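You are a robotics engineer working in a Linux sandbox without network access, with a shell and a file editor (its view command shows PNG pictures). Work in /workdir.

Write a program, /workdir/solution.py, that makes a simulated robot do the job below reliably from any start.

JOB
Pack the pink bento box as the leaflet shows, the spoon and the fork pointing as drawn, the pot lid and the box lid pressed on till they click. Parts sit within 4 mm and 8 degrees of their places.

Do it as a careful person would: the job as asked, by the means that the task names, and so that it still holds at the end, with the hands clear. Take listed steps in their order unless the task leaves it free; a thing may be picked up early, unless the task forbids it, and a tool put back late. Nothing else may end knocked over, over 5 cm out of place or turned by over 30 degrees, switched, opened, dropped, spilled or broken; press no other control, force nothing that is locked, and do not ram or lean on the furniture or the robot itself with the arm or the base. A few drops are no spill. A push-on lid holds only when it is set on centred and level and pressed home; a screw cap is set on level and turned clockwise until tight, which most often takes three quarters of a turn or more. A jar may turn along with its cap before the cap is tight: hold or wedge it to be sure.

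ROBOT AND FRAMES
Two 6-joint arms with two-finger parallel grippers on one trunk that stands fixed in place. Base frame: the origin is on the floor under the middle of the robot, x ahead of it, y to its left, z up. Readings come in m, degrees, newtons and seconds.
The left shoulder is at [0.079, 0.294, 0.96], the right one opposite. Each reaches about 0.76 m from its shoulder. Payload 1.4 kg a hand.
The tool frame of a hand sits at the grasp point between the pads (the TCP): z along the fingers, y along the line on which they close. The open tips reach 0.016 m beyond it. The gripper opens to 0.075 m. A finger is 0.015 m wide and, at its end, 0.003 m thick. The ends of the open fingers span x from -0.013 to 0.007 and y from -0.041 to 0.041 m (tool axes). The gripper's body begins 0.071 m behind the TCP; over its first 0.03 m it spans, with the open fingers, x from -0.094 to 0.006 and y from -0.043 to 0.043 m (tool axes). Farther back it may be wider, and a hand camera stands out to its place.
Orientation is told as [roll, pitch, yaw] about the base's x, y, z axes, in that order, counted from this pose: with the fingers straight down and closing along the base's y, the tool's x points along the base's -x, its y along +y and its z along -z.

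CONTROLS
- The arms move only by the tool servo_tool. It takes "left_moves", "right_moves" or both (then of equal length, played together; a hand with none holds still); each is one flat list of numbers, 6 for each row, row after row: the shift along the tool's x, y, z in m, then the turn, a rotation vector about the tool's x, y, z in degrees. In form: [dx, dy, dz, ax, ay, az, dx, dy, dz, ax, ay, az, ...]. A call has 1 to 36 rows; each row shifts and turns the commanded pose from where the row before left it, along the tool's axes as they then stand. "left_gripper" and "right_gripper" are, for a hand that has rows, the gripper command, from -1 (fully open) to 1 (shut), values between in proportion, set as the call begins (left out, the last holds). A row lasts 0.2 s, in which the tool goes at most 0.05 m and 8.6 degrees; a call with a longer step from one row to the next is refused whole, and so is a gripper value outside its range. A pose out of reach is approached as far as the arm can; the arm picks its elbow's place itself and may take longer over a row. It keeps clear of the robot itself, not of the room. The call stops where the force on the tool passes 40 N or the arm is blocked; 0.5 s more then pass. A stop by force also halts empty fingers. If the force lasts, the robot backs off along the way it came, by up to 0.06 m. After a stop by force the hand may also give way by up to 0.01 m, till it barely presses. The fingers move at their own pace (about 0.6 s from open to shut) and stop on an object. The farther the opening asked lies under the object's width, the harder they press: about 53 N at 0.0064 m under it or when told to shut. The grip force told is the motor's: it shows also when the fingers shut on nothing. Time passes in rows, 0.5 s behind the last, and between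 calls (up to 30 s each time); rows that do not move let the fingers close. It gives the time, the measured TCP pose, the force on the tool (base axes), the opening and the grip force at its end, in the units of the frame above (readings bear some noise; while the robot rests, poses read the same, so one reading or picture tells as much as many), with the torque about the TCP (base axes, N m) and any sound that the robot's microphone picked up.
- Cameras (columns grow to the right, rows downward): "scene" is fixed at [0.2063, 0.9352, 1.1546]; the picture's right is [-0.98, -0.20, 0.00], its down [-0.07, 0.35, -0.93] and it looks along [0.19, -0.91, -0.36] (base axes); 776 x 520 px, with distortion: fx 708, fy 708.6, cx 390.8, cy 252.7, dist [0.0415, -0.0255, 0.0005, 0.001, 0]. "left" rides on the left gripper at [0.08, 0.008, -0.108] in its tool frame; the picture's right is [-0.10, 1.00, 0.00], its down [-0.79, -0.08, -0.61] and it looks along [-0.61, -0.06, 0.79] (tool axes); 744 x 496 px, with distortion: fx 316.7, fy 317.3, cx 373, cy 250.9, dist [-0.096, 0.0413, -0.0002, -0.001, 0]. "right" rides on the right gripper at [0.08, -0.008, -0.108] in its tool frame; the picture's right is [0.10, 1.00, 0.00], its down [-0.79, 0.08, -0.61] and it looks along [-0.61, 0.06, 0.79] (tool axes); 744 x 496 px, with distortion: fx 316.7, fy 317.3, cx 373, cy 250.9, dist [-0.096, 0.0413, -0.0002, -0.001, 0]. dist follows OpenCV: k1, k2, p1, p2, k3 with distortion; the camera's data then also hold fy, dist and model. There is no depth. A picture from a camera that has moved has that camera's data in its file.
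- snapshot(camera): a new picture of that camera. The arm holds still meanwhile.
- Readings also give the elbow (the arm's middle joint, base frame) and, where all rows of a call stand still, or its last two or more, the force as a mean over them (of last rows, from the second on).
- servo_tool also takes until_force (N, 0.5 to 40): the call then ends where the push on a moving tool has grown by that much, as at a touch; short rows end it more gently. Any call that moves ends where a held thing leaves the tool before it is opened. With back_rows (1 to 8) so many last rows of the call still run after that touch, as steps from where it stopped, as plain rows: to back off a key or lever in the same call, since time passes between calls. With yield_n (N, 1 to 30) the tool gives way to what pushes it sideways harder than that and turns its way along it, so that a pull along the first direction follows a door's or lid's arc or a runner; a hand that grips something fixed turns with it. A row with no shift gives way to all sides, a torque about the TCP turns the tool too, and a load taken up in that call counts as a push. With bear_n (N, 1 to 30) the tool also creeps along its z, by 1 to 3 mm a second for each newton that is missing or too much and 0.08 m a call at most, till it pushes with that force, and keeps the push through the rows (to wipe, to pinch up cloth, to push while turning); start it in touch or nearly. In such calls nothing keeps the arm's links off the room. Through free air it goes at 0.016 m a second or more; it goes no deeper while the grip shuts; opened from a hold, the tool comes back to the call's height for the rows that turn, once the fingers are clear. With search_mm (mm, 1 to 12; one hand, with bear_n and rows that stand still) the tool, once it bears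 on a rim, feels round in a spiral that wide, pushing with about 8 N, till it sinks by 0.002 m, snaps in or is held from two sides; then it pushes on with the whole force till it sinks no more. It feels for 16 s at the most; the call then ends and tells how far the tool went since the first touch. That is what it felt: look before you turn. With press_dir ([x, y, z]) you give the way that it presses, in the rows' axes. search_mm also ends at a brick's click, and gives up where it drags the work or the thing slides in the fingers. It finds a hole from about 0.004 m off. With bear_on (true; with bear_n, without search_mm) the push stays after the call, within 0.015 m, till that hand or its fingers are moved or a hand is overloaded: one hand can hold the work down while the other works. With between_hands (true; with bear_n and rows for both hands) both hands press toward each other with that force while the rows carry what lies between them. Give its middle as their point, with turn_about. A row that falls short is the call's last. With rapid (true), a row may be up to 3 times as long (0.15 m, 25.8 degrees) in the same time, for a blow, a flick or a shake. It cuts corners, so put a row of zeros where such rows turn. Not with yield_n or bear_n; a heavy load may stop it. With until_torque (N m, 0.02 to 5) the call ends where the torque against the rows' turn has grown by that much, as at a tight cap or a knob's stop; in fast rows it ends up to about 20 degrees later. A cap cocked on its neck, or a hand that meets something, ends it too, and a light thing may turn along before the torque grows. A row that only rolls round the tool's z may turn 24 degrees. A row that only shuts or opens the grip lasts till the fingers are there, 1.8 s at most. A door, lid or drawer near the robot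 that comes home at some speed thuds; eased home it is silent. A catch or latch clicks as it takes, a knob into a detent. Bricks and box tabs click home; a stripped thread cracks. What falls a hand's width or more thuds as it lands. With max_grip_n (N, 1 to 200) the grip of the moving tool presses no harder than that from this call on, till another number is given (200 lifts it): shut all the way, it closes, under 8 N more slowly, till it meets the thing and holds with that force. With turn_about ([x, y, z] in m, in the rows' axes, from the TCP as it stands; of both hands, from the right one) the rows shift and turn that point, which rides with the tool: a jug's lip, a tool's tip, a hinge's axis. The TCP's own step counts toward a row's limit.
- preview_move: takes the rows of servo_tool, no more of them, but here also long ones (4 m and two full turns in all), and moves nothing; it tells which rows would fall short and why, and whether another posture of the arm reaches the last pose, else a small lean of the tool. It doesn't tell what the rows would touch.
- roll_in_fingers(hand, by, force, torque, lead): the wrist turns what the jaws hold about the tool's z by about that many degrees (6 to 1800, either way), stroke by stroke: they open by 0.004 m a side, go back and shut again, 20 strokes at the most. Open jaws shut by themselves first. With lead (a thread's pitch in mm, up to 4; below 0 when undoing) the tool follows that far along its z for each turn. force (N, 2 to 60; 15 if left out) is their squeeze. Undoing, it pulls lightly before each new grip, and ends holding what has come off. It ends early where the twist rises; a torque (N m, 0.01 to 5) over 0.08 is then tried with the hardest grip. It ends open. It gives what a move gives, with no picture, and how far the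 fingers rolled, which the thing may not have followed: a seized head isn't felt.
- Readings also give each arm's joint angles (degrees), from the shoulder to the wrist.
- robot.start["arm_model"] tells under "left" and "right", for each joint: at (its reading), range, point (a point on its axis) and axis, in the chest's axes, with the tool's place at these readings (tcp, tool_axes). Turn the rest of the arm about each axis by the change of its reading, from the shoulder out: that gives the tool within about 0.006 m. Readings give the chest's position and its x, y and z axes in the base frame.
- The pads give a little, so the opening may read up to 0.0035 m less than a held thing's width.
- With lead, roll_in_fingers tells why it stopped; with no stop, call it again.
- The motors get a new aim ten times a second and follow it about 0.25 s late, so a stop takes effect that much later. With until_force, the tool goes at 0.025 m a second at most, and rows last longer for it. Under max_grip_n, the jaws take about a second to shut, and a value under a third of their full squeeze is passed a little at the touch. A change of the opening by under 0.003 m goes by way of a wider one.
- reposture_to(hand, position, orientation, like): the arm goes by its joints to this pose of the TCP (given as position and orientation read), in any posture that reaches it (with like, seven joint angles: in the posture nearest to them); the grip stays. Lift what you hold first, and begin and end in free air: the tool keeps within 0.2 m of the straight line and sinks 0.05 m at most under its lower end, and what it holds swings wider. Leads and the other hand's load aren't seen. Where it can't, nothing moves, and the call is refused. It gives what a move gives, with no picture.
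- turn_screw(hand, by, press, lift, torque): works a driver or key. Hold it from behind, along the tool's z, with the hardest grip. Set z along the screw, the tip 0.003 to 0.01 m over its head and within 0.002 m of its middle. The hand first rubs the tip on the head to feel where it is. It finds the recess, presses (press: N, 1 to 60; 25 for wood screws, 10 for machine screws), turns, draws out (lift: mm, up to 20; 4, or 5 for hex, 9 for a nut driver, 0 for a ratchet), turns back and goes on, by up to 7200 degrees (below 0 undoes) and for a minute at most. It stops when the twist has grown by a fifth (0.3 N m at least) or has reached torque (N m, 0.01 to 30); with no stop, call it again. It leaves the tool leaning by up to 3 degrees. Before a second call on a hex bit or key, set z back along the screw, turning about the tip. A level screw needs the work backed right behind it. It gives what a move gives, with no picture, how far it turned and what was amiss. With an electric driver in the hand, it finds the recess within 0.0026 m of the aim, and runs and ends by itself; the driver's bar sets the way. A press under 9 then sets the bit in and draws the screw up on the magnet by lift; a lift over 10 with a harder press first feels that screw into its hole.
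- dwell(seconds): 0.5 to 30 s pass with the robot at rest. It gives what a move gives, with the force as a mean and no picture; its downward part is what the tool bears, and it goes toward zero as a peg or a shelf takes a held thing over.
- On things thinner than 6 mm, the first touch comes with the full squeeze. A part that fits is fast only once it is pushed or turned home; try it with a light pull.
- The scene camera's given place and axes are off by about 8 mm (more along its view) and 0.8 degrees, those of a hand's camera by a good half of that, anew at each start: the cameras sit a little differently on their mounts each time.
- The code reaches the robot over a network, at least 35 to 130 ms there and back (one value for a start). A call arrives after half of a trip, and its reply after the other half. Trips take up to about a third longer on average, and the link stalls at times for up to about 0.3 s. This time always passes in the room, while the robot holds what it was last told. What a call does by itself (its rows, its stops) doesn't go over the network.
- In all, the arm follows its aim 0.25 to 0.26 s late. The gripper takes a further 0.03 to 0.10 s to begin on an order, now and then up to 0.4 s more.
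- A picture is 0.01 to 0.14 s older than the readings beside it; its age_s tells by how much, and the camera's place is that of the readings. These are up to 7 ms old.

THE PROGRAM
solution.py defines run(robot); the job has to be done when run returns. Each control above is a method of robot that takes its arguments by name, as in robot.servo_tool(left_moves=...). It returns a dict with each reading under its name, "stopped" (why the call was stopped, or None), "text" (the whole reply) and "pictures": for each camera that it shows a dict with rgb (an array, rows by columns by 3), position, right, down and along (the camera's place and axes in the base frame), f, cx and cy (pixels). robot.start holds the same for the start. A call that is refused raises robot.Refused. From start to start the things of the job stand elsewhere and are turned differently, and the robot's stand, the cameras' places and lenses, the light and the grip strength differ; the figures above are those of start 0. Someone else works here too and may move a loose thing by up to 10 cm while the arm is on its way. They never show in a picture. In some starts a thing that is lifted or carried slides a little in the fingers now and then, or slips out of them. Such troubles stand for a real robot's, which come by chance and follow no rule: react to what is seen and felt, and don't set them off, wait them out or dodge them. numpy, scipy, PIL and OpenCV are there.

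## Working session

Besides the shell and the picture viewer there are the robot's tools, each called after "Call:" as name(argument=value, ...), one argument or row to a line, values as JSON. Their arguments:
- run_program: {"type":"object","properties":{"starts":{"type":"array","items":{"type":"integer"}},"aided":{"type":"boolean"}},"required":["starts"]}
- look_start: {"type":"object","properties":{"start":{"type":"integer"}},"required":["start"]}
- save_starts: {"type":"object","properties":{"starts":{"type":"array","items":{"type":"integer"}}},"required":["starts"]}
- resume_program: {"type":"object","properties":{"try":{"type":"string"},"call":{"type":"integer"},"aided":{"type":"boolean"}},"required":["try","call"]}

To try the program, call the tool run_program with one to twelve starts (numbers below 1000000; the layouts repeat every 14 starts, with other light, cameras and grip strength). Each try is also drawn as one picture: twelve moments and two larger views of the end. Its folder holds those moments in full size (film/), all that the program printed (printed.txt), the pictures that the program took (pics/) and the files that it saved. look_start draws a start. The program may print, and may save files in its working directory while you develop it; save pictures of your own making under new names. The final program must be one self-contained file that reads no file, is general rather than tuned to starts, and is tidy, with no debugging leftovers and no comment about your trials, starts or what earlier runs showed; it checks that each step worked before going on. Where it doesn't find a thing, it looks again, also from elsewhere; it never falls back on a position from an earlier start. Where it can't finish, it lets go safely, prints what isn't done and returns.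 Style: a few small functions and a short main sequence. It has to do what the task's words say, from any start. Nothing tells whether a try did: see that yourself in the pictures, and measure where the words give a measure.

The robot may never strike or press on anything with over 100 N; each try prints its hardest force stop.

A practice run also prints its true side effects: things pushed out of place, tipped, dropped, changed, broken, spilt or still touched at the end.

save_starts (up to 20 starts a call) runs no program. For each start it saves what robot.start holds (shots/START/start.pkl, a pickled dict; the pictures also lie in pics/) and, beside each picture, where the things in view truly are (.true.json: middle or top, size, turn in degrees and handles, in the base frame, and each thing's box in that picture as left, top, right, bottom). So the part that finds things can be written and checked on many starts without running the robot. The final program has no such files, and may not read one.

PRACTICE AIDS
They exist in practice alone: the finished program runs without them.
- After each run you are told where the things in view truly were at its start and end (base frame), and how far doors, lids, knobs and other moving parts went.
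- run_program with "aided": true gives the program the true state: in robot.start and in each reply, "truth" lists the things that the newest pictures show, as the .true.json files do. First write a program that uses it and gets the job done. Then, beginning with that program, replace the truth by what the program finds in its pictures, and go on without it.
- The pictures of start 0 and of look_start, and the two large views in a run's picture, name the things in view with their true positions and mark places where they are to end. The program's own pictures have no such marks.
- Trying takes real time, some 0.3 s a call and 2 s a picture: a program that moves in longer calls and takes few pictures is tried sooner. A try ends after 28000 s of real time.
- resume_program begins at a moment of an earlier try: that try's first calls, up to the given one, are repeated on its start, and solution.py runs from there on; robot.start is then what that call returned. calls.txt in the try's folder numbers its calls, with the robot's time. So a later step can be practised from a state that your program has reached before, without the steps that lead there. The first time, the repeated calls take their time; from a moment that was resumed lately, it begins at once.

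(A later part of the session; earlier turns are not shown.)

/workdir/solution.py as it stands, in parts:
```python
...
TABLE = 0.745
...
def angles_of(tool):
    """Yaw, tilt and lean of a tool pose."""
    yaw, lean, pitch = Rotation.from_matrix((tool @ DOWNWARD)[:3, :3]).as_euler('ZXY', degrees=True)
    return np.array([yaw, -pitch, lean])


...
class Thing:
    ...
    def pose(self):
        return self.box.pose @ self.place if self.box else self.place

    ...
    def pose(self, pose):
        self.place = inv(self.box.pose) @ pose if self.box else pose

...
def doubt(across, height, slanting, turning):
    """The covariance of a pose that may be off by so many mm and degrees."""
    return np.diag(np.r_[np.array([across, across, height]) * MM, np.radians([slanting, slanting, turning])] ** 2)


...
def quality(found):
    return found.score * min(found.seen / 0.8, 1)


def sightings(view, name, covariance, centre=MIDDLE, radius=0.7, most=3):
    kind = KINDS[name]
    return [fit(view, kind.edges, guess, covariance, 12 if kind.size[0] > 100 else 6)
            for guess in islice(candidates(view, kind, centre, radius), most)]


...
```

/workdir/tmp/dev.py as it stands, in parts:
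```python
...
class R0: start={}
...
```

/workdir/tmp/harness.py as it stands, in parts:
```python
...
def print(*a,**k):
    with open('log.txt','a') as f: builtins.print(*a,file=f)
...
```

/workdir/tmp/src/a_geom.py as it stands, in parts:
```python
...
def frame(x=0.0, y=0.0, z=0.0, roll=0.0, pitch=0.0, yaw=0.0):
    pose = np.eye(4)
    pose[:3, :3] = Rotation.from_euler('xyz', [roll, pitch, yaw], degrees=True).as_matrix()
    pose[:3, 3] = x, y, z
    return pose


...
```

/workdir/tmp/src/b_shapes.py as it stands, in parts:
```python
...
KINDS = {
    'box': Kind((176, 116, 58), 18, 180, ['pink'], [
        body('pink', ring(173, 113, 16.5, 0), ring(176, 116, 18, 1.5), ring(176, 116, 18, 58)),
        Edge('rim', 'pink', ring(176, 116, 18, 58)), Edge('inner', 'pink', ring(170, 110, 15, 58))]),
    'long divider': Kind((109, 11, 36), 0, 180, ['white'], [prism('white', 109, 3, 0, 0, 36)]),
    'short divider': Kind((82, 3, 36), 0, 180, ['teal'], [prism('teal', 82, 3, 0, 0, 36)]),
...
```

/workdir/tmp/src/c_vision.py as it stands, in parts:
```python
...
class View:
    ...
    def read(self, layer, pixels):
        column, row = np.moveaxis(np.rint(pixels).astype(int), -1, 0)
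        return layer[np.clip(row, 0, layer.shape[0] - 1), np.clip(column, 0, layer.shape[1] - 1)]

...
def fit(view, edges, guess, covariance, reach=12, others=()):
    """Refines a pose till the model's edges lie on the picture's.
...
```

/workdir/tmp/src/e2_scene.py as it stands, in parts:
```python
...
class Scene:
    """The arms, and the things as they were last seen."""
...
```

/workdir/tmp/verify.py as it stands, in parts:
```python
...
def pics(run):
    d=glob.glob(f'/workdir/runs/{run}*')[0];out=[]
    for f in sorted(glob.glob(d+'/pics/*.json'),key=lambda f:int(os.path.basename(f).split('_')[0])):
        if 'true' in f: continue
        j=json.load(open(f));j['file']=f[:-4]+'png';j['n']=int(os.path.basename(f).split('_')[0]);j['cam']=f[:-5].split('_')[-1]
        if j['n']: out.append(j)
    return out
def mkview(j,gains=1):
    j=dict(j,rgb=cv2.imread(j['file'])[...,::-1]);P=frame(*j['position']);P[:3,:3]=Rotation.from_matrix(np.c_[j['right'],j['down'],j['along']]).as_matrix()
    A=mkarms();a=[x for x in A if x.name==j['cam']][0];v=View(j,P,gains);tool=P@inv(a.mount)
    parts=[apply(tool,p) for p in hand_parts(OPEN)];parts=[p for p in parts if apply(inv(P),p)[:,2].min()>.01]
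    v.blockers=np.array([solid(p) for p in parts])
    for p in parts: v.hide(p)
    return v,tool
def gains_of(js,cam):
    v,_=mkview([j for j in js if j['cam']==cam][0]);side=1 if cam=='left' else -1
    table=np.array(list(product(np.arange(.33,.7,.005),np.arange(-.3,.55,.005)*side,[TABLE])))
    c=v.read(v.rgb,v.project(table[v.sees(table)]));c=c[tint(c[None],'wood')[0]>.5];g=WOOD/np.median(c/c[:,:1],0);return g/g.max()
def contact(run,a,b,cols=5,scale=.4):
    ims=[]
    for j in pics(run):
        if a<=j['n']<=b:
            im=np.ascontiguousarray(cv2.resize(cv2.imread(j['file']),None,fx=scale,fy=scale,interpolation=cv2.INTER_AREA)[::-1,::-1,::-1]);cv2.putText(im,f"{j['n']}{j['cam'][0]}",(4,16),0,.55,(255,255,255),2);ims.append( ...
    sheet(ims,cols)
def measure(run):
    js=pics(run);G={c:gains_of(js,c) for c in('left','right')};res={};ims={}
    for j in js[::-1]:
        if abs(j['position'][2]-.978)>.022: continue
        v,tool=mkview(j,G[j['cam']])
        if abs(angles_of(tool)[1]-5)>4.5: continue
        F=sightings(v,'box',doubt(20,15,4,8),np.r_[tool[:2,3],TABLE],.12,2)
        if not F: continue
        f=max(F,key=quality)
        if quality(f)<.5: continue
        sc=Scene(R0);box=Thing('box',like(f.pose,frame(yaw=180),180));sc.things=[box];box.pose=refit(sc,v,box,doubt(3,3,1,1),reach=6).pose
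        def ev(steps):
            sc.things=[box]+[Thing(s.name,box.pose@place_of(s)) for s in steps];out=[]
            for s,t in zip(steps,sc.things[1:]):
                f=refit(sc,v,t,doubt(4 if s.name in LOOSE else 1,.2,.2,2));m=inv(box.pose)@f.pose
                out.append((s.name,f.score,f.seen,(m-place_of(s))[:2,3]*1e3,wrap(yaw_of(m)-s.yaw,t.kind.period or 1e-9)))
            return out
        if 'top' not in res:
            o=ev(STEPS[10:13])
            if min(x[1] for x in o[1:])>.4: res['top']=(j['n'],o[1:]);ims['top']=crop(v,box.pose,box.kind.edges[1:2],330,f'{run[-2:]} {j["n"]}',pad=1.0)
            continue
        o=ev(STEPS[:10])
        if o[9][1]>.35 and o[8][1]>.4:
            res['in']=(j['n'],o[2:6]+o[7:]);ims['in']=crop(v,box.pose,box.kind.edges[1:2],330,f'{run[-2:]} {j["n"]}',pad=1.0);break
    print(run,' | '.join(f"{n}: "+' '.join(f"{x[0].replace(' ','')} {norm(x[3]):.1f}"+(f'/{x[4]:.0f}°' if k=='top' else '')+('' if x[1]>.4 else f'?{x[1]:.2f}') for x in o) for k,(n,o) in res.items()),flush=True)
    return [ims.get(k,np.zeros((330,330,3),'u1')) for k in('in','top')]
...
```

```bash
cd /workdir/tmp; cat dev.py; grep -n "def sightings" -A45 ../solution.py; grep -n "def candidates" -A45 ../solution.py; cat ../runs/032_start75/pics/589*.json
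```

```text
import sys,pickle,glob,time
sys.path.insert(0,'/workdir/tmp')
for f in sorted(glob.glob('/workdir/tmp/src/[a-h]*_*.py')): exec(compile(open(f).read(),f,'exec'))
cv2.setNumThreads(1)
np.set_printoptions(suppress=True,linewidth=180,precision=2,legacy='1.25')
def tool_of(read,h): return frame(*read[h+'_position'],*read[h+'_orientation'])@DOWNWARD
def crop(v,pose,edges,size=300,label='',others=(),pad=1.15):
    u=v.project(apply(pose,np.vstack([e.corners for e in edges]))).clip([0,0],[744,496]);c=(u.min(0)+u.max(0))/2;w=max((u.max(0)-u.min(0)).max()*pad+16,50);sc=size/w
    im=cv2.warpAffine(np.clip(v.rgb,0,255).astype('u1'),np.array([[sc,0,size/2-c[0]*sc],[0,sc,size/2-c[1]*sc]]),(size,size),flags=cv2.INTER_CUBIC)
    for e in edges:
        P=edge_marks(v,pose,e,2,others)[0]
        for u in (v.project(apply(pose,P))-c)*sc+size/2: cv2.circle(im,(int(u[0]*8),int(u[1]*8)),6,(0,255,0) if e.colour not in('green','teal') else (255,0,255),-1,cv2.LINE_AA,3)
    im=np.ascontiguousarray(im[::-1,::-1]);cv2.putText(im,label,(3,14),0,.45,(0,0,0),3);cv2.putText(im,label,(3,14),0,.45,(255,255,255),1);return im
def sheet(ims,cols,f='/workdir/tmp/m0.png'):
    ims=list(ims)+[np.zeros_like(ims[0])]*(-len(ims)%cols)
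    cv2.imwrite(f,np.vstack([np.hstack(ims[i:i+cols]) for i in range(0,len(ims),cols)])[...,::-1])
def tpose(t): return frame(*t['centre'][:2],t['foot_top_z'][0],yaw=t['yaw'])
def e6(M): return step_of(M)*np.r_[[1e3]*3,[57.3]*3]
def hsv(c): return cv2.cvtColor(np.array(c,'f4').reshape(1,-1,3)/255,cv2.COLOR_RGB2HSV)[0]
_LOG={}
def load(s,run='010'):
    if (s,run) not in _LOG: _LOG[s,run]=pickle.load(open(f'/workdir/runs/{run}_start{s}/log.pkl','rb'))
    return _LOG[s,run]
def mkarms():
    A=[Arm(None,h,{}) for h in('left','right')];A[0].other,A[1].other=A[1],A[0];return A
def mkshot(A,l): 
    if l['pic']['rgb'].ndim<3: l['pic']['rgb']=cv2.imdecode(l['pic']['rgb'],1)
    return Shot([a for a in A if a.name==l['cam']][0],l['pic'],{a:(tool_of(l['read'],a.name),l['read'][a.name+'_gripper_width']) for a in A})
NAME={'pink bento box':'box','long white divider':'long divider','short teal divider':'short divider','rice roll':'roll','white sauce pot':'pot','yellow fluted cup':'cup','green pot lid':'pot lid','cherry tomato':'tomato','cream cutlery deck':'deck','orange baby fork':'fork','blue baby spoon':'spoon','teal bento lid':'lid','blue tray':'blue tray','yellow tray':'yellow tray','bento box leaflet':'leaflet'}
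def calarms(s):
    A=mkarms()
    for a,(m,e,g) in zip(A,pickle.load(open(f'/workdir/tmp/arms{s}.pkl','rb'))): a.mount,a.errors,a.gains=m,e,g
    return A
def rectify(v,M,xs,ys,sc=5):
    U,V=np.meshgrid(np.arange(*xs,1/sc),np.arange(ys[1],ys[0],-1/sc));uv=v.project(apply(M,np.stack([U,V,0*U],-1)*MM)).astype('f4')
    im=cv2.remap(np.clip(v.rgb,0,255).astype('u1'),uv,None,cv2.INTER_CUBIC)
    for x in range(xs[0]//10*10,xs[1],10):
        for y in range(ys[0]//10*10,ys[1],10): cv2.circle(im,(int((x-xs[0])*sc),int((ys[1]-y)*sc)),1 if x and y else 2,(255,0,0),-1)
    return im
class R0: start={}
def truth_scene(s):
    import json
    sc=Scene(R0);T={}
    for f in glob.glob(f'/workdir/shots/{s}/pics/*.true.json')+glob.glob(f'/workdir/shots/{s}/*.true.json'):
        d=json.load(open(f))
        for t in (d if isinstance(d,list) else d.get('things',d)): T[NAME[t['name']],tuple(t['centre'])]=t
    sc.things=[Thing(k[0],tpose(t)) for k,t in sorted(T.items())]
    sh=sc.named('short divider')[0].pose
    if not sc.named('blue tray'): sc.things.append(Thing('blue tray',frame(sh[0,3]-.115,sh[1,3]+.068,TABLE,yaw=90)))
    if not sc.named('yellow tray'): sc.things.append(Thing('yellow tray',frame(sh[0,3]-.115,sh[1,3]-.462,TABLE,yaw=90)))
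    return sc
def runlog(run):
    if run not in _LOG: _LOG[run]=pickle.load(open(glob.glob(f'/workdir/runs/{run}*/log.pkl')[0],'rb'))
    return _LOG[run]
def replay(run,n):
    l=[s for s in runlog(run)['shots'] if s['n']==n][0];sc=Scene(R0)
    for a,(m,e,g) in zip(sc.arms,l['arms']): a.mount,a.errors,a.gains=m,e,g
    sc.arms[0].state.update(l['read']);sc.things=[Thing(n,p) for n,p in l['things']];shot=mkshot(sc.arms,l)
    return sc,shot.arm,shot.arm.view(shot),l
def overlay(v,items,scale=1):
    im=cv2.resize(np.clip(v.rgb,0,255).astype('u1'),None,fx=scale,fy=scale,interpolation=cv2.INTER_CUBIC)
    for pose,edges,others in items:
        for e in edges:
            for u in (v.project(apply(pose,edge_marks(v,pose,e,2,others)[0]))+.5)*scale-.5: cv2.circle(im,(int(u[0]*8),int(u[1]*8)),5,(0,255,0) if e.colour not in('green','teal') else (255,0,255),-1,cv2.LINE_AA,3)
    return np.ascontiguousarray(im[::-1,::-1])
def showfits(run,ns,cols=2,scale=1,box=None):
    ims=[]
    for n in ns:
        sc,a,v,l=replay(run,n);items=[]
        for name,g,f,things in l.get('fits',[])[:2]:
            oth=[np.concatenate([FAR_AWAY]+[Thing(m,p).solids() for m,p in things if not(m==name and norm(p[:3,3]-g[:3,3])<.02)])];items.append((f[0],KINDS[name].edges,oth))
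        im=overlay(v,items,scale)
        if box: im=np.ascontiguousarray(im[int(box[1]*scale):int(box[3]*scale),int(box[0]*scale):int(box[2]*scale)])
        cv2.putText(im,f"{n} "+' '.join(f'{x[0]} {x[2][1]:.2f}' for x in l.get('fits',[])[:2]),(5,20),0,.6,(255,255,255),2);ims.append(im)
    sheet(ims,cols)
COL={'box':(240,130,160),'lid':(60,180,160),'deck':(230,220,170),'blue tray':(60,110,220),'yellow tray':(230,200,40),'leaflet':(255,255,255),'roll':(20,20,20),'pot':(250,250,250),'cup':(255,230,0),'pot lid':(40,160,40),'tomato':(230,20,20),'fork':(255,130,0),'spoon':(40,170,255),'long divider':(255,255,255),'short divider':(0,150,130)}
def topdown(sc,extra=(),label='',k=380):
    im=np.full((int(.85*k),int(1.3*k),3),130,'u1');px=lambda P:np.c_[(.65-P[:,1])*k,(.95-P[:,0])*k]
    for x in np.arange(.2,.9,.1): cv2.line(im,*px(np.array([[x,-.7],[x,.7]])).astype(int).tolist(),(115,115,115))
    for t in sorted(sc.things,key=lambda t:-t.kind.size[0]):
        cv2.fillConvexPoly(im,cv2.convexHull((px(t.corners())*16).astype('i4')),COL[t.name],cv2.LINE_AA,4)
    for n,p in extra: cv2.polylines(im,[cv2.convexHull((px(Thing(n,p).corners())*16).astype('i4'))],True,(255,0,0),1,cv2.LINE_AA,4)
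    cv2.putText(im,label,(4,16),0,.6,(0,0,0),2);return im
def show(items,cols=3,scale=1,box=None,k=2):
    ims=[]
    for run,n in items:
        sc,a,v,l=replay(run,n);its=[]
        for name,g,f,things,*_ in l.get('fits',[])[:k]:
            oth=[np.concatenate([FAR_AWAY]+[Thing(m,p).solids() for m,p in things if not(m==name and norm(p[:3,3]-g[:3,3])<.02)])];its.append((f[0],KINDS[name].edges,oth))
        im=overlay(v,its,scale)
        if box: im=np.ascontiguousarray(im[int(box[1]*scale):int(box[3]*scale),int(box[0]*scale):int(box[2]*scale)])
        cv2.putText(im,f"{run[-2:]}:{n} "+' '.join(f'{x[0]} {x[2][1]:.2f}' for x in l.get('fits',[])[:k]),(5,20),0,.6,(255,255,255),2);ims.append(im)
    sheet(ims,cols)
def calls(run,a,b):
    for n,name,k,r in runlog(run)['calls']:
        if a<=n<=b and name!='snapshot':
            h='left' if 'left_moves' in k else 'right';print(n,h[0],np.array(r[h+'_position'])*1e3,r[h+'_orientation'],r[h+'_contact_force'],'w',r[h+'_gripper_width']*1e3,r[h+'_gripper_force'],k.get(h+'_gripper',''),len(k[h+'_moves'])//6,r['stopped'] or '')
801:def sightings(view, name, covariance, centre=MIDDLE, radius=0.7, most=3):
802-    kind = KINDS[name]
803-    return [fit(view, kind.edges, guess, covariance, 12 if kind.size[0] > 100 else 6)
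804-            for guess in islice(candidates(view, kind, centre, radius), most)]
805-
806-
807-Sighting = namedtuple('Sighting', 'name pose arm read leverage relative weight')
808-
809-
810-def landmarks(shots):
811-    """For each large thing, the good fits that agree with each other."""
812-    seen = {}
813-    for shot in shots:
814-        arm, view, read = shot.arm, shot.arm.view(shot), shot.hands[shot.arm][0]
815-        for name in LANDMARKS:
816-            best = max(sightings(view, name, doubt(20, 15, 4, 8), most=2), key=quality, default=None)
817-            if best and quality(best) > 0.68 and best.seen > 0.6:
818-                weight = np.linalg.cholesky(inv(4 * best.covariance + doubt(1, 1, 0.25, 0.25))).T
819-                seen.setdefault(name, []).append(
820-                    Sighting(name, best.pose, arm, read, arm.leverage(read), inv(arm.corrected(read)) @ best.pose, weight))
821-    return {name: max(([b for b in group if norm((a.pose - b.pose)[:2, 3]) < 0.06
822-                        and abs(wrap(yaw_of(a.pose) - yaw_of(b.pose), 180)) < 12] for a in group), key=len)
823-            for name, group in seen.items()}
824-
825-
826-def calibrate_arms(arms, shots):
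827-    """Finds the joints' errors with which the large things lie level and alike in all pictures."""
828-    seen = landmarks(shots)
829-
830-    def misfit(values):
831-        errors, misses = dict(zip(arms, values[:20].reshape(2, 10))), []
832-        for name, (x, y, turn) in zip(seen, values[20:].reshape(-1, 3)):
833-            pose = frame(x, y, TABLE + 4 * MM * (name in ('deck', 'lid')), yaw=np.degrees(turn))
834-            for _, _, arm, read, leverage, relative, weight in seen[name]:
835-                miss = inv(arm.corrected(read, leverage @ errors[arm]) @ relative) @ pose
836-                misses.append(weight @ step_of(miss if miss[0, 0] > 0 else miss @ frame(yaw=180)))
837-        misses = np.concatenate(misses)
838-        priors = [np.r_[error[:6] / np.radians([0.5, 0.5, 0.7, 4, 3, 3]), resting[arm] @ error / (2.5 * MM), 3 * error[9] / SAG - 3]
839-                  for arm, error in errors.items()]
840-        return np.concatenate([misses / (1 + (misses / 2) ** 2) ** 0.3, *priors])
841-
842-    resting = {arm: arm.leverage(pointing(0.3, arm.base[1], 0.97, 0))[:3] for arm in arms}
843-    places = [np.r_[group[0].pose[:2, 3], np.radians(yaw_of(group[0].pose))] for group in seen.values()]
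844-    values = least_squares(misfit, np.concatenate([arm.errors for arm in arms] + places), x_scale=0.01, max_nfev=25).x
845-    for arm, errors in zip(arms, values[:20].reshape(2, 10)):
846-        arm.errors = errors
439:def candidates(view, kind, centre, radius):
440-    """Upright poses near the centre where the thing's colour fills its footprint, the best first."""
441-    bodies = [edge.corners for edge in kind.edges if edge.colour == kind.edges[0].colour and edge.kind == 'outline']
442-    step = np.clip(kind.size[0] / 30, 2.5, 8) * MM
443-    half = int(kind.size[0] * 0.75 * MM / step) + 4
444-    radius += half * step
445-    x = np.arange(max(centre[0] - radius, WORK_AREA[0]), min(centre[0] + radius, WORK_AREA[1]), step)
446-    y = np.arange(max(centre[1] - radius, -WORK_AREA[2]), min(centre[1] + radius, WORK_AREA[2]), step)
447-    grid = np.stack(np.meshgrid(x, y, [centre[2]]), -1)[:, :, 0]
448-    layer = np.max([tint(view.rgb, colour) for colour in kind.colours], 0)
449-    filled = shown = 1
450-    for height in (bodies[0][:, 2].min() + 4 * MM, bodies[0][:, 2].max() - 4 * MM):
451-        pixels = view.project(grid + UP * height).astype('f4')
452-        filled = np.minimum(filled, cv2.remap(layer, pixels, None, cv2.INTER_LINEAR))
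453-        shown = np.minimum(shown, cv2.remap(view.free, pixels, None, cv2.INTER_NEAREST))
454-    left, top, columns, rows = cv2.boundingRect((cv2.blur(filled * shown, (3, 3)) > 0.25).astype('u1'))
455-    if not rows:
456-        return
457-    part = np.s_[max(top - half, 0):top + rows + half, max(left - half, 0):left + columns + half]
458-    grid, signed = grid[part], ((2 * filled - 1) * shown)[part].astype('f4')
459-    yaws, scores = np.arange(0, kind.period or 1, 6), []
460-    for yaw in yaws:
461-        shape = np.zeros((2 * half + 1,) * 2, 'u1')
462-        for corners in bodies:
463-            cells = apply(frame(yaw=yaw), corners)[:, :2] / step + half
464-            cv2.fillConvexPoly(shape, cv2.convexHull(np.rint(16 * cells).astype('i4')), 1, shift=4)
465-        inside = (shape - cv2.erode(shape, None, iterations=3)).astype('f4')
466-        outside = (cv2.dilate(shape, None, iterations=3) - cv2.dilate(shape, None)).astype('f4')
467-        scores.append(cv2.filter2D(signed, -1, inside / inside.sum() - outside / outside.sum(),
468-                                   borderType=cv2.BORDER_CONSTANT) / 2)
469-    scores = np.array(scores) * (norm(grid - centre, axis=2) < radius - half * step)
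470-    while scores.max() > 0.25:
471-        turn, row, column = np.unravel_index(scores.argmax(), scores.shape)
472-        yield frame(*grid[row, column], yaw=yaws[turn])
473-        near = norm(grid - grid[row, column], axis=2) < max(0.02, kind.size[0] * MM / 3)
474-        scores[(abs(wrap(yaws - yaws[turn])) < (90 if kind.period == 360 else 999))[:, None, None] & near] = 0
475-
476-
477-# ---------------------------------------------------------------- an arm
478-
479-TRAVEL_HEIGHT = TABLE + 0.135
480-FRICTION = np.radians([0.12, 0.78, 0.4, 0.4, 0.3, 0.35])  # how far a moving joint trails its command
481-STIFFNESS = np.array([80, 80, 80, 10, 10, 10])  # N m a radian
482-SAG = 0.05  # radians that the shoulder gives for each metre of reach
483-STILL = np.zeros(6)
484-Shot = namedtuple('Shot', 'arm picture hands')  # hands: each arm's read pose and opening
{"position": [0.3301, -0.1276, 0.9727], "right": [-0.6555, 0.7552, -0.0101], "down": [0.5133, 0.4553, 0.7275], "along": [0.554, 0.4717, -0.6861], "f": 316.7, "cx": 373.0, "cy": 250.9, "fy": 317.3, "dist": [-0.096, 0.0413, -0.0002, -0.001, 0], "model": "radial", "age_s": 0.033}
```

```bash
cd /workdir; cat runs/032_start75/printed.txt; grep -n "class View" -A75 solution.py
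```

```text
Trying again: the cup is not where it was.
Trying again: the cup is not where it was.
Trying again: the cup is not where it was.
Trying again: the cup is not where it was.
The box is packed and closed.
317:class View:
318-    """A picture of a hand camera, with the camera's pose and the pixels that are hidden."""
319-
320-    def __init__(self, picture, pose, gains=1):
321-        self.rgb = (picture['rgb'] * gains).astype('f4')
322-        self.focal = np.array([picture['f'], picture['fy']])
323-        self.centre = np.array([picture['cx'], picture['cy']])
324-        self.dist = np.array(picture['dist'], float)
325-        self.pose = pose
326-        self.free = np.zeros(self.rgb.shape[:2], 'u1')
327-        self.free[4:-4, 4:-4] = 1
328-        self.blockers = np.zeros((0, 22, 4))
329-
330-    def project(self, points):
331-        local = apply(inv(self.pose), points)
332-        xy = local[..., :2] / np.maximum(local[..., 2:], 1e-3)
333-        x, y = xy[..., 0], xy[..., 1]
334-        k1, k2, p1, p2, _ = self.dist
335-        r2 = np.minimum(x * x + y * y, 4)
336-        shear = 2 * np.clip(x * y, -2, 2)
337-        bent = xy * (1 + k1 * r2 + k2 * r2 * r2)[..., None] + np.stack(
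338-            [p1 * shear + p2 * (r2 + 2 * np.minimum(x * x, 4)), p2 * shear + p1 * (r2 + 2 * np.minimum(y * y, 4))], -1)
339-        return np.clip(bent * self.focal + self.centre, -5000, 5000)
340-
341-    def read(self, layer, pixels):
342-        column, row = np.moveaxis(np.rint(pixels).astype(int), -1, 0)
343-        return layer[np.clip(row, 0, layer.shape[0] - 1), np.clip(column, 0, layer.shape[1] - 1)]
344-
345-    def sees(self, points, others=()):
346-        inside = (abs(self.project(points) - self.centre) < self.centre - 12).all(1)
347-        return inside & ~blocked(np.concatenate([self.blockers, *others]), self.pose[:3, 3], points)
348-
349-    def hide(self, corners):
350-        """Leaves what this convex body covers out of searches."""
351-        hull = cv2.convexHull(self.project(outline(corners, self.pose[:3, 3])[0]).astype('i4'))
352-        cv2.fillConvexPoly(self.free, hull, 0)
353-        cv2.polylines(self.free, [hull], True, 0, 7)
354-
355-
356-def trace(corners, eye, most=300):
357-    """Points along a closed line, evenly spaced as seen from the eye, and its direction there."""
358-    edges = np.roll(corners, -1, 0) - corners
359-    sight = unit(corners - eye)
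360-    length = norm(np.roll(sight, -1, 0) - sight, axis=1) + 1e-9
361-    end = np.cumsum(length)
362-    count = int(np.clip(end[-1] / 0.008, 32, most))
363-    at = (np.arange(count) + 0.5) * end[-1] / count
364-    i = np.searchsorted(end, at)
365-    return corners[i] + edges[i] * (1 - (end[i] - at) / length[i])[:, None], unit(edges[i])
366-
367-
368-def outline(corners, eye, most=300):
369-    """The silhouette of a convex body, anticlockwise as seen from the eye."""
370-    ahead = unit(unit(corners - eye).mean(0))
371-    side = unit(cross(ahead, np.array([0.31, 0.17, 0.93])))
372-    local = (corners - eye) @ np.c_[side, cross(side, ahead), ahead]
373-    flat = local[:, :2] / np.maximum(local[:, 2:], 1e-3)
374-    return trace(corners[cv2.convexHull(flat.astype('f4'), returnPoints=False).ravel()], eye, most)
375-
376-
377-def edge_marks(view, pose, edge, reach, others):
378-    """Scans across one edge of a model. Gives its points, their normals, and the marks on each scan."""
379-    eye = (inv(pose) @ view.pose)[:3, 3]
380-    points, along = (outline if edge.kind == 'outline' else trace)(edge.corners, eye)
381-    if edge.kind == 'rim':
382-        facing = (cross(along, UP) * unit(eye - points)).sum(1) > 0.12
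383-        points, along = points[facing], along[facing]
384-    pixels = view.project(apply(pose, points))
385-    tangent = unit(view.project(apply(pose, points + 1e-4 * along)) - pixels)
386-    shown = view.sees(apply(pose, points), others)
387-    points, pixels, tangent = points[shown], pixels[shown], tangent[shown]
388-    normal = tangent[:, ::-1] * [-1, 1]
389-    offset = np.arange(-reach - 2.5, reach + 2.6, 0.5)
390-    if not len(points):
391-        return points, normal, *np.zeros((2, 0, len(offset) - 10)), shown
392-    scan = pixels[:, None] + normal[:, None] * offset[:, None]
```

```bash
cd /workdir/tmp; export OMP_NUM_THREADS=1 OPENBLAS_NUM_THREADS=1; cat > q40.py <<'E'
from verify import *
js=pics('032_start75');G={c:gains_of(js,c) for c in('left','right')};print(G)
for j in js:
    if j['n'] in (589,593,622,650,681):
        v,tool=mkview(j,G[j['cam']]);print(j['n'],j['cam'],tool[:3,3],angles_of(tool),v.free.mean())
        c=v.pose[:3,3]+v.pose[:3,2]*(TABLE-v.pose[2,3])/v.pose[2,2]
        F=sightings(v,'box',doubt(20,15,4,8),c,.25,2);print(c,[(f.pose[:3,3],round(quality(f),2)) for f in F])
contact('032_start75',560,690,5,.4)
E
python q40.py; grep -n "def inspect" -A45 ../solution.py
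```

```text
{'left': array([1.  , 0.94, 0.88]), 'right': array([1.  , 0.97, 0.94])}
589 right [ 0.4  -0.07  0.88] [35.42  8.97  0.29] 0.7413366068331599
[0.51 0.03 0.74] []
593 left [ 0.41 -0.04  0.88] [-43.21   7.16   1.85] 0.7413664151925078
[ 0.5  -0.14  0.74] []
622 right [ 0.4  -0.07  0.88] [35.38  8.66  0.01] 0.7413366068331599
[0.51 0.02 0.74] []
650 right [ 0.4  -0.07  0.88] [35.16  8.71  0.15] 0.7413366068331599
[0.51 0.02 0.74] []
681 right [ 0.4  -0.07  0.88] [34.97  8.6   0.39] 0.7413366068331599
[0.51 0.02 0.74] []
1429:def inspect(scene, arm, places):
1430-    """Looks into the box. Gives, for each thing that is seen about at its place, by how much it misses it."""
1431-    box, misses = scene.box, {}
1432-    view = view_from_above(arm, box.pose[:3, 3])
1433-    if scene.named('lid')[0] in places or spot(scene, view, box):
1434-        for thing, place in places.items():
1435-            guess, (leeway, enough) = box.pose @ place, (4, 0.3) if thing.name in (*LOOSE, 'lid') else (1, 0.42)
1436-            found = refit(scene, view, thing, doubt(leeway, 0.2, 0.2, 2), guess)
1437-            if found.score > enough and found.seen > 0.4 and norm((found.pose - guess)[:2, 3]) < 4 * leeway * MM:
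1438-                thing.rest_in(box)
1439-                thing.pose = like(found.pose, guess, thing.kind.period)
1440-                misses[thing] = (thing.place - place)[:2, 3]
1441-    return misses
1442-
1443-
1444-def shift(scene, thing, miss):
1445-    """Makes up for a small miss without lifting the thing out."""
1446-    way, target = min(ways(scene, thing, thing.pose, 'pick'), key=cost_of), thing.place[:2, 3] - miss
1447-    thing.shifts += 1
1448-    if way.cost > 15:
1449-        return
1450-    carry = Carry(scene, thing, way, thing.place, scene.box)
1451-    try:
1452-        carry.take()
1453-        carry.place = inv(scene.box.pose) @ way.arm.pose @ carry.held
1454-        carry.place[:2, 3] = target
1455-        carry.go(z=5, **dict(zip('xy', carry.offset)))
1456-        if thing.kind.period:  # cutlery may have lain on a peg, and so sit otherwise in the hand
1457-            carry.look()
1458-        carry.go(z=4)
1459-        settle(carry)
1460-    except Trouble as trouble:
1461-        print(f'Trying again: {trouble}.')
1462-        carry.give_up()
1463-
1464-
1465-def needed_shifts(scene, misses):
1466-    """The things to shift, each with its miss. The pot goes by its lid, and the tomato with its cup."""
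1467-    cup, tomato, pot, lid = (scene.named(name)[0] for name in ('cup', 'tomato', 'pot', 'pot lid'))
1468-    needed = {thing: miss for thing, miss in misses.items() if norm(miss) > LOOSE.get(thing.name, np.inf) * MM}
1469-    if lid in scene.packed:
1470-        needed.pop(pot, None)
1471-    if tomato in scene.packed:
1472-        needed.pop(cup, None)
1473-        both = [misses[thing] for thing in (cup, tomato) if thing in misses]
1474-        if both and max(map(norm, both)) > 3 * MM and norm(np.mean(both, 0)) > MM:
```

View /workdir/tmp/m0.png

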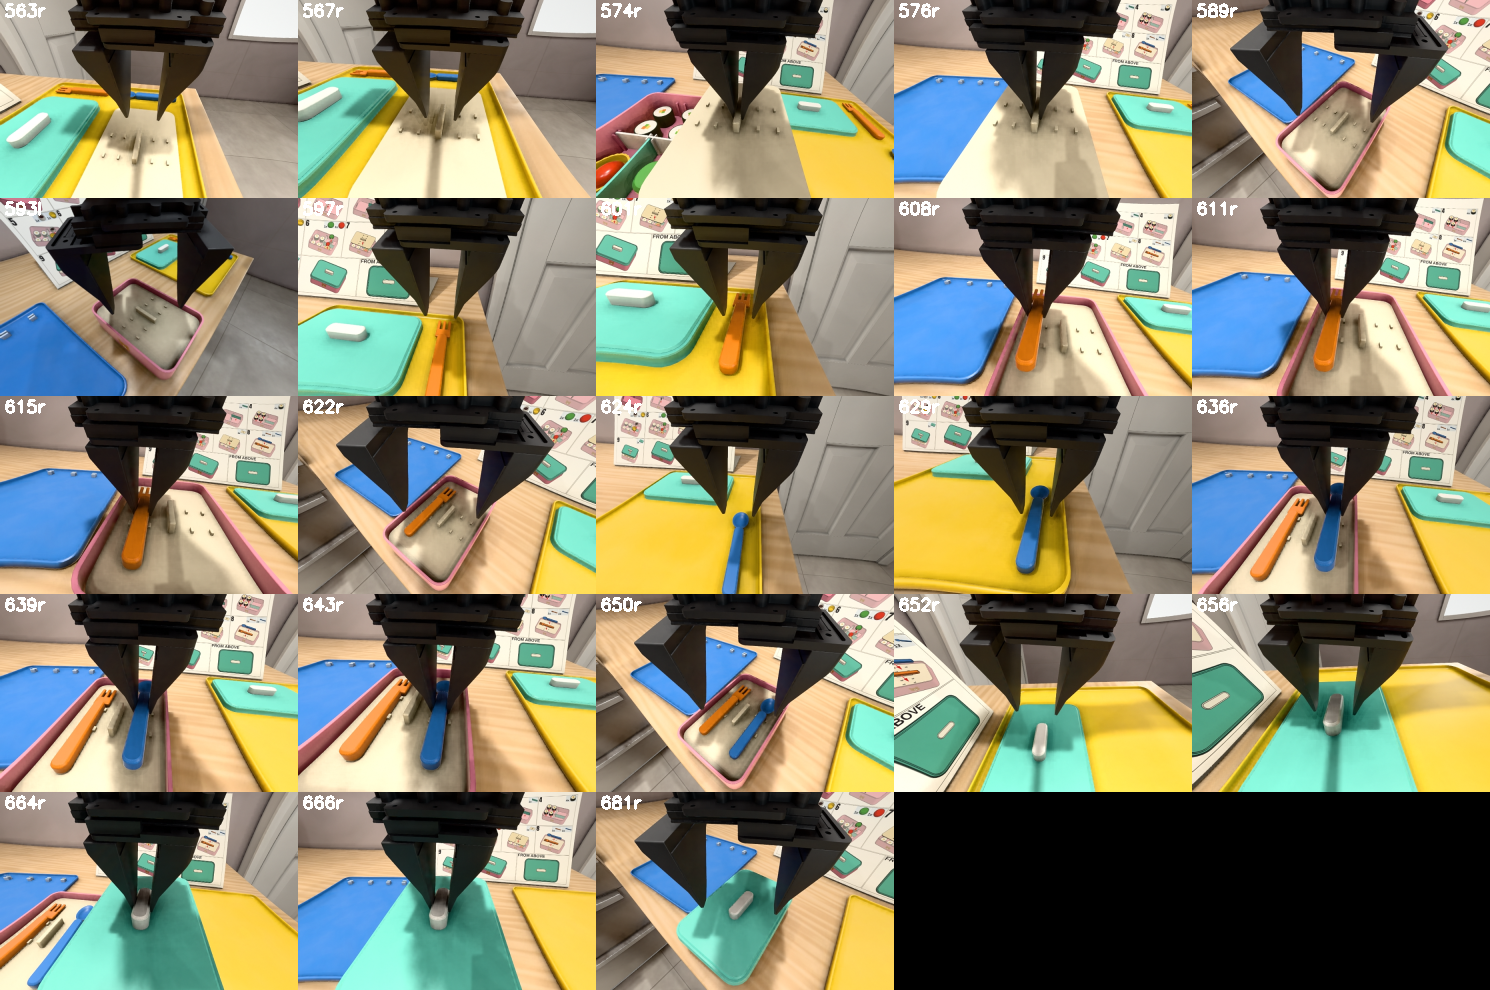

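```bash
cd /workdir/tmp; grep -n "def view_from_above" -A25 ../solution.py; sed -n 1475,1508p ../solution.py; ls ../runs/032_start75/film; head -5 ../runs/032_start75/calls.txt
```

```text
1027:def view_from_above(arm, point, height=0.135):
1028-    arm.other.park()
1029-    heading = np.degrees(np.arctan2(*(point - arm.base)[1::-1]))
1030-    arm.travel(arm.drawn_in(frame(*point[:2], TABLE + height, yaw=heading) @ pointing(-0.04, 0, 0, 0, 5)), opening=OPEN)
1031-    return arm.view()
1032-
1033-
1034-def holds(way):
1035-    return max(way.width - 6 * MM, 0.3 * way.width) < way.arm.opening < way.width + 1.2 * MM
1036-
1037-
1038-def pick(scene, thing, way):
1039-    """Grips the thing and gives its pose in the tool's frame. What lies in the box is found by way of the box."""
1040-    arm, grasp, planned = way.arm, way.turn @ way.grasp, thing.pose
1041-    thing.tried.append(planned @ grasp)
1042-    arm.other.park()
1043-    if 'divider' in thing.name and not thing.box:
1044-        sides = [raised(planned @ frame(y=y) @ grasp, HOVER + 0.02) for y in (0.09, -0.09)]
1045-        arm.travel(min(sides, key=lambda tool: norm(tool[:3, 3] - arm.base)), opening=way.opening)
1046-        spot(scene, arm.view(), thing)
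1047-        arm.follow(raised(planned @ grasp, HOVER))
1048-    else:
1049-        arm.travel(raised(planned @ grasp, HOVER), opening=way.opening)
1050-    for heights, leeway, close in (((35, 20, 8), 0.02, False), ((3, 0), 0.008, True)):
1051-        view = arm.view()
1052-        if thing.box and close:
            needed[cup] = np.mean(both, 0)
    return [(thing, miss) for thing, miss in needed.items() if thing.shifts < 4]


def pack(scene, step):
    box, place = scene.box, place_of(step)
    thing = min((thing for thing in scene.named(step.name) if thing not in scene.packed),
                key=lambda thing: norm((thing.pose - box.pose)[:3, 3]))
    for _ in range(3):
        bring(scene, thing, raised(place, step.drop * MM), step.set_down, box)
        for arm in (scene.busy, scene.busy.other):
            misses = inspect(scene, arm, scene.packed | {thing: place})
            if thing in misses:
                scene.packed[thing] = place
                while needed := needed_shifts(scene, misses):
                    shift(scene, *needed[0])
                    misses = inspect(scene, scene.busy, scene.packed)
                return
        search(scene, thing)
    raise Trouble(f'the {thing.name} does not stay in its place')


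def run(robot):
    scene = Scene(robot)
    try:
        survey(scene)
        station_box(scene)
        for step in STEPS:
            pack(scene, step)
        print('The box is packed and closed.')
    except Trouble as trouble:
        print(f'Stopped: {trouble}. Not packed:', ', '.join(step.name for step in STEPS[len(scene.packed):]))
    for arm in scene.arms:
        arm.park()
00_0s.png
01_33s.png
02_85s.png
03_126s.png
04_177s.png
05_222s.png
06_322s.png
07_410s.png
08_572s.png
09_796s.png
10_895s.png
11_1021s.png
1 2.9 s servo_tool
2 5.1 s servo_tool
3 5.2 s snapshot
4 7.7 s servo_tool
5 7.8 s snapshot
```

```bash
cd /workdir/tmp; export OMP_NUM_THREADS=1 OPENBLAS_NUM_THREADS=1; python - <<'E'
s=open('verify.py').read()
a=s.index("        if abs(angles_of(tool)[1]-5)>4.5");b=s.index("        sc=Scene(R0);box")
s=s[:a]+'''        if abs(angles_of(tool)[1]-7)>5.5 or abs(tool[2,3]-.878)>.02: continue
        h=np.radians(angles_of(tool)[0]);c=tool[:2,3]+.04*np.r_[np.cos(h),np.sin(h)]
        F=[fit(v,KINDS['box'].edges,frame(c[0]+dx,c[1]+dy,TABLE,yaw=180+y),doubt(20,15,4,8),12) for y in(-12,0,12) for dx,dy in((0,0),(-.012,0),(.012,0))]
        f=max(F,key=quality)
        if quality(f)<.5: continue
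'''+s[b:]
open('verify.py','w').write(s)
E
time python verify.py 032
```

```text
032_start70 583: fork 1.0/-0° spoon 1.9/0° | 476: roll 0.7 roll 1.7 roll 2.0 roll 1.8 cup 0.9 potlid 1.1 tomato 1.2
032_start71 587: fork 1.2/0° spoon 0.7/1° | 468: roll 1.0 roll 2.3 roll 0.7 roll 0.9 cup 0.9 potlid 2.6 tomato 1.4
032_start72 553: fork 1.3/-0° spoon 2.8/0° | 467: roll 2.2 roll 0.8 roll 2.4 roll 1.3 cup 0.4 potlid 0.7 tomato 2.1
032_start73 675: fork 2.7/0° spoon 0.3/0° | 568: roll 1.5 roll 0.9 roll 2.5 roll 2.7 cup 1.9 potlid 1.6 tomato 1.0
032_start74 652: fork 1.5/-1° spoon 2.4/1° | 531: roll 1.3 roll 2.2 roll 0.5 roll 2.4 cup 1.6 potlid 1.3 tomato 2.7
032_start75 650: fork 1.0/0° spoon 2.1/1° | 559: roll 2.0 roll 1.8 roll 2.3 roll 1.3 cup 2.0 potlid 1.8 tomato 2.1
032_start76 562: fork 2.2/1° spoon 2.3/0° | 431: roll 3.0 roll 1.1 roll 1.1 roll 1.2 cup 0.6 potlid 0.1 tomato 1.4
real	0m47.798s
user	0m45.332s
sys	0m0.668s
```

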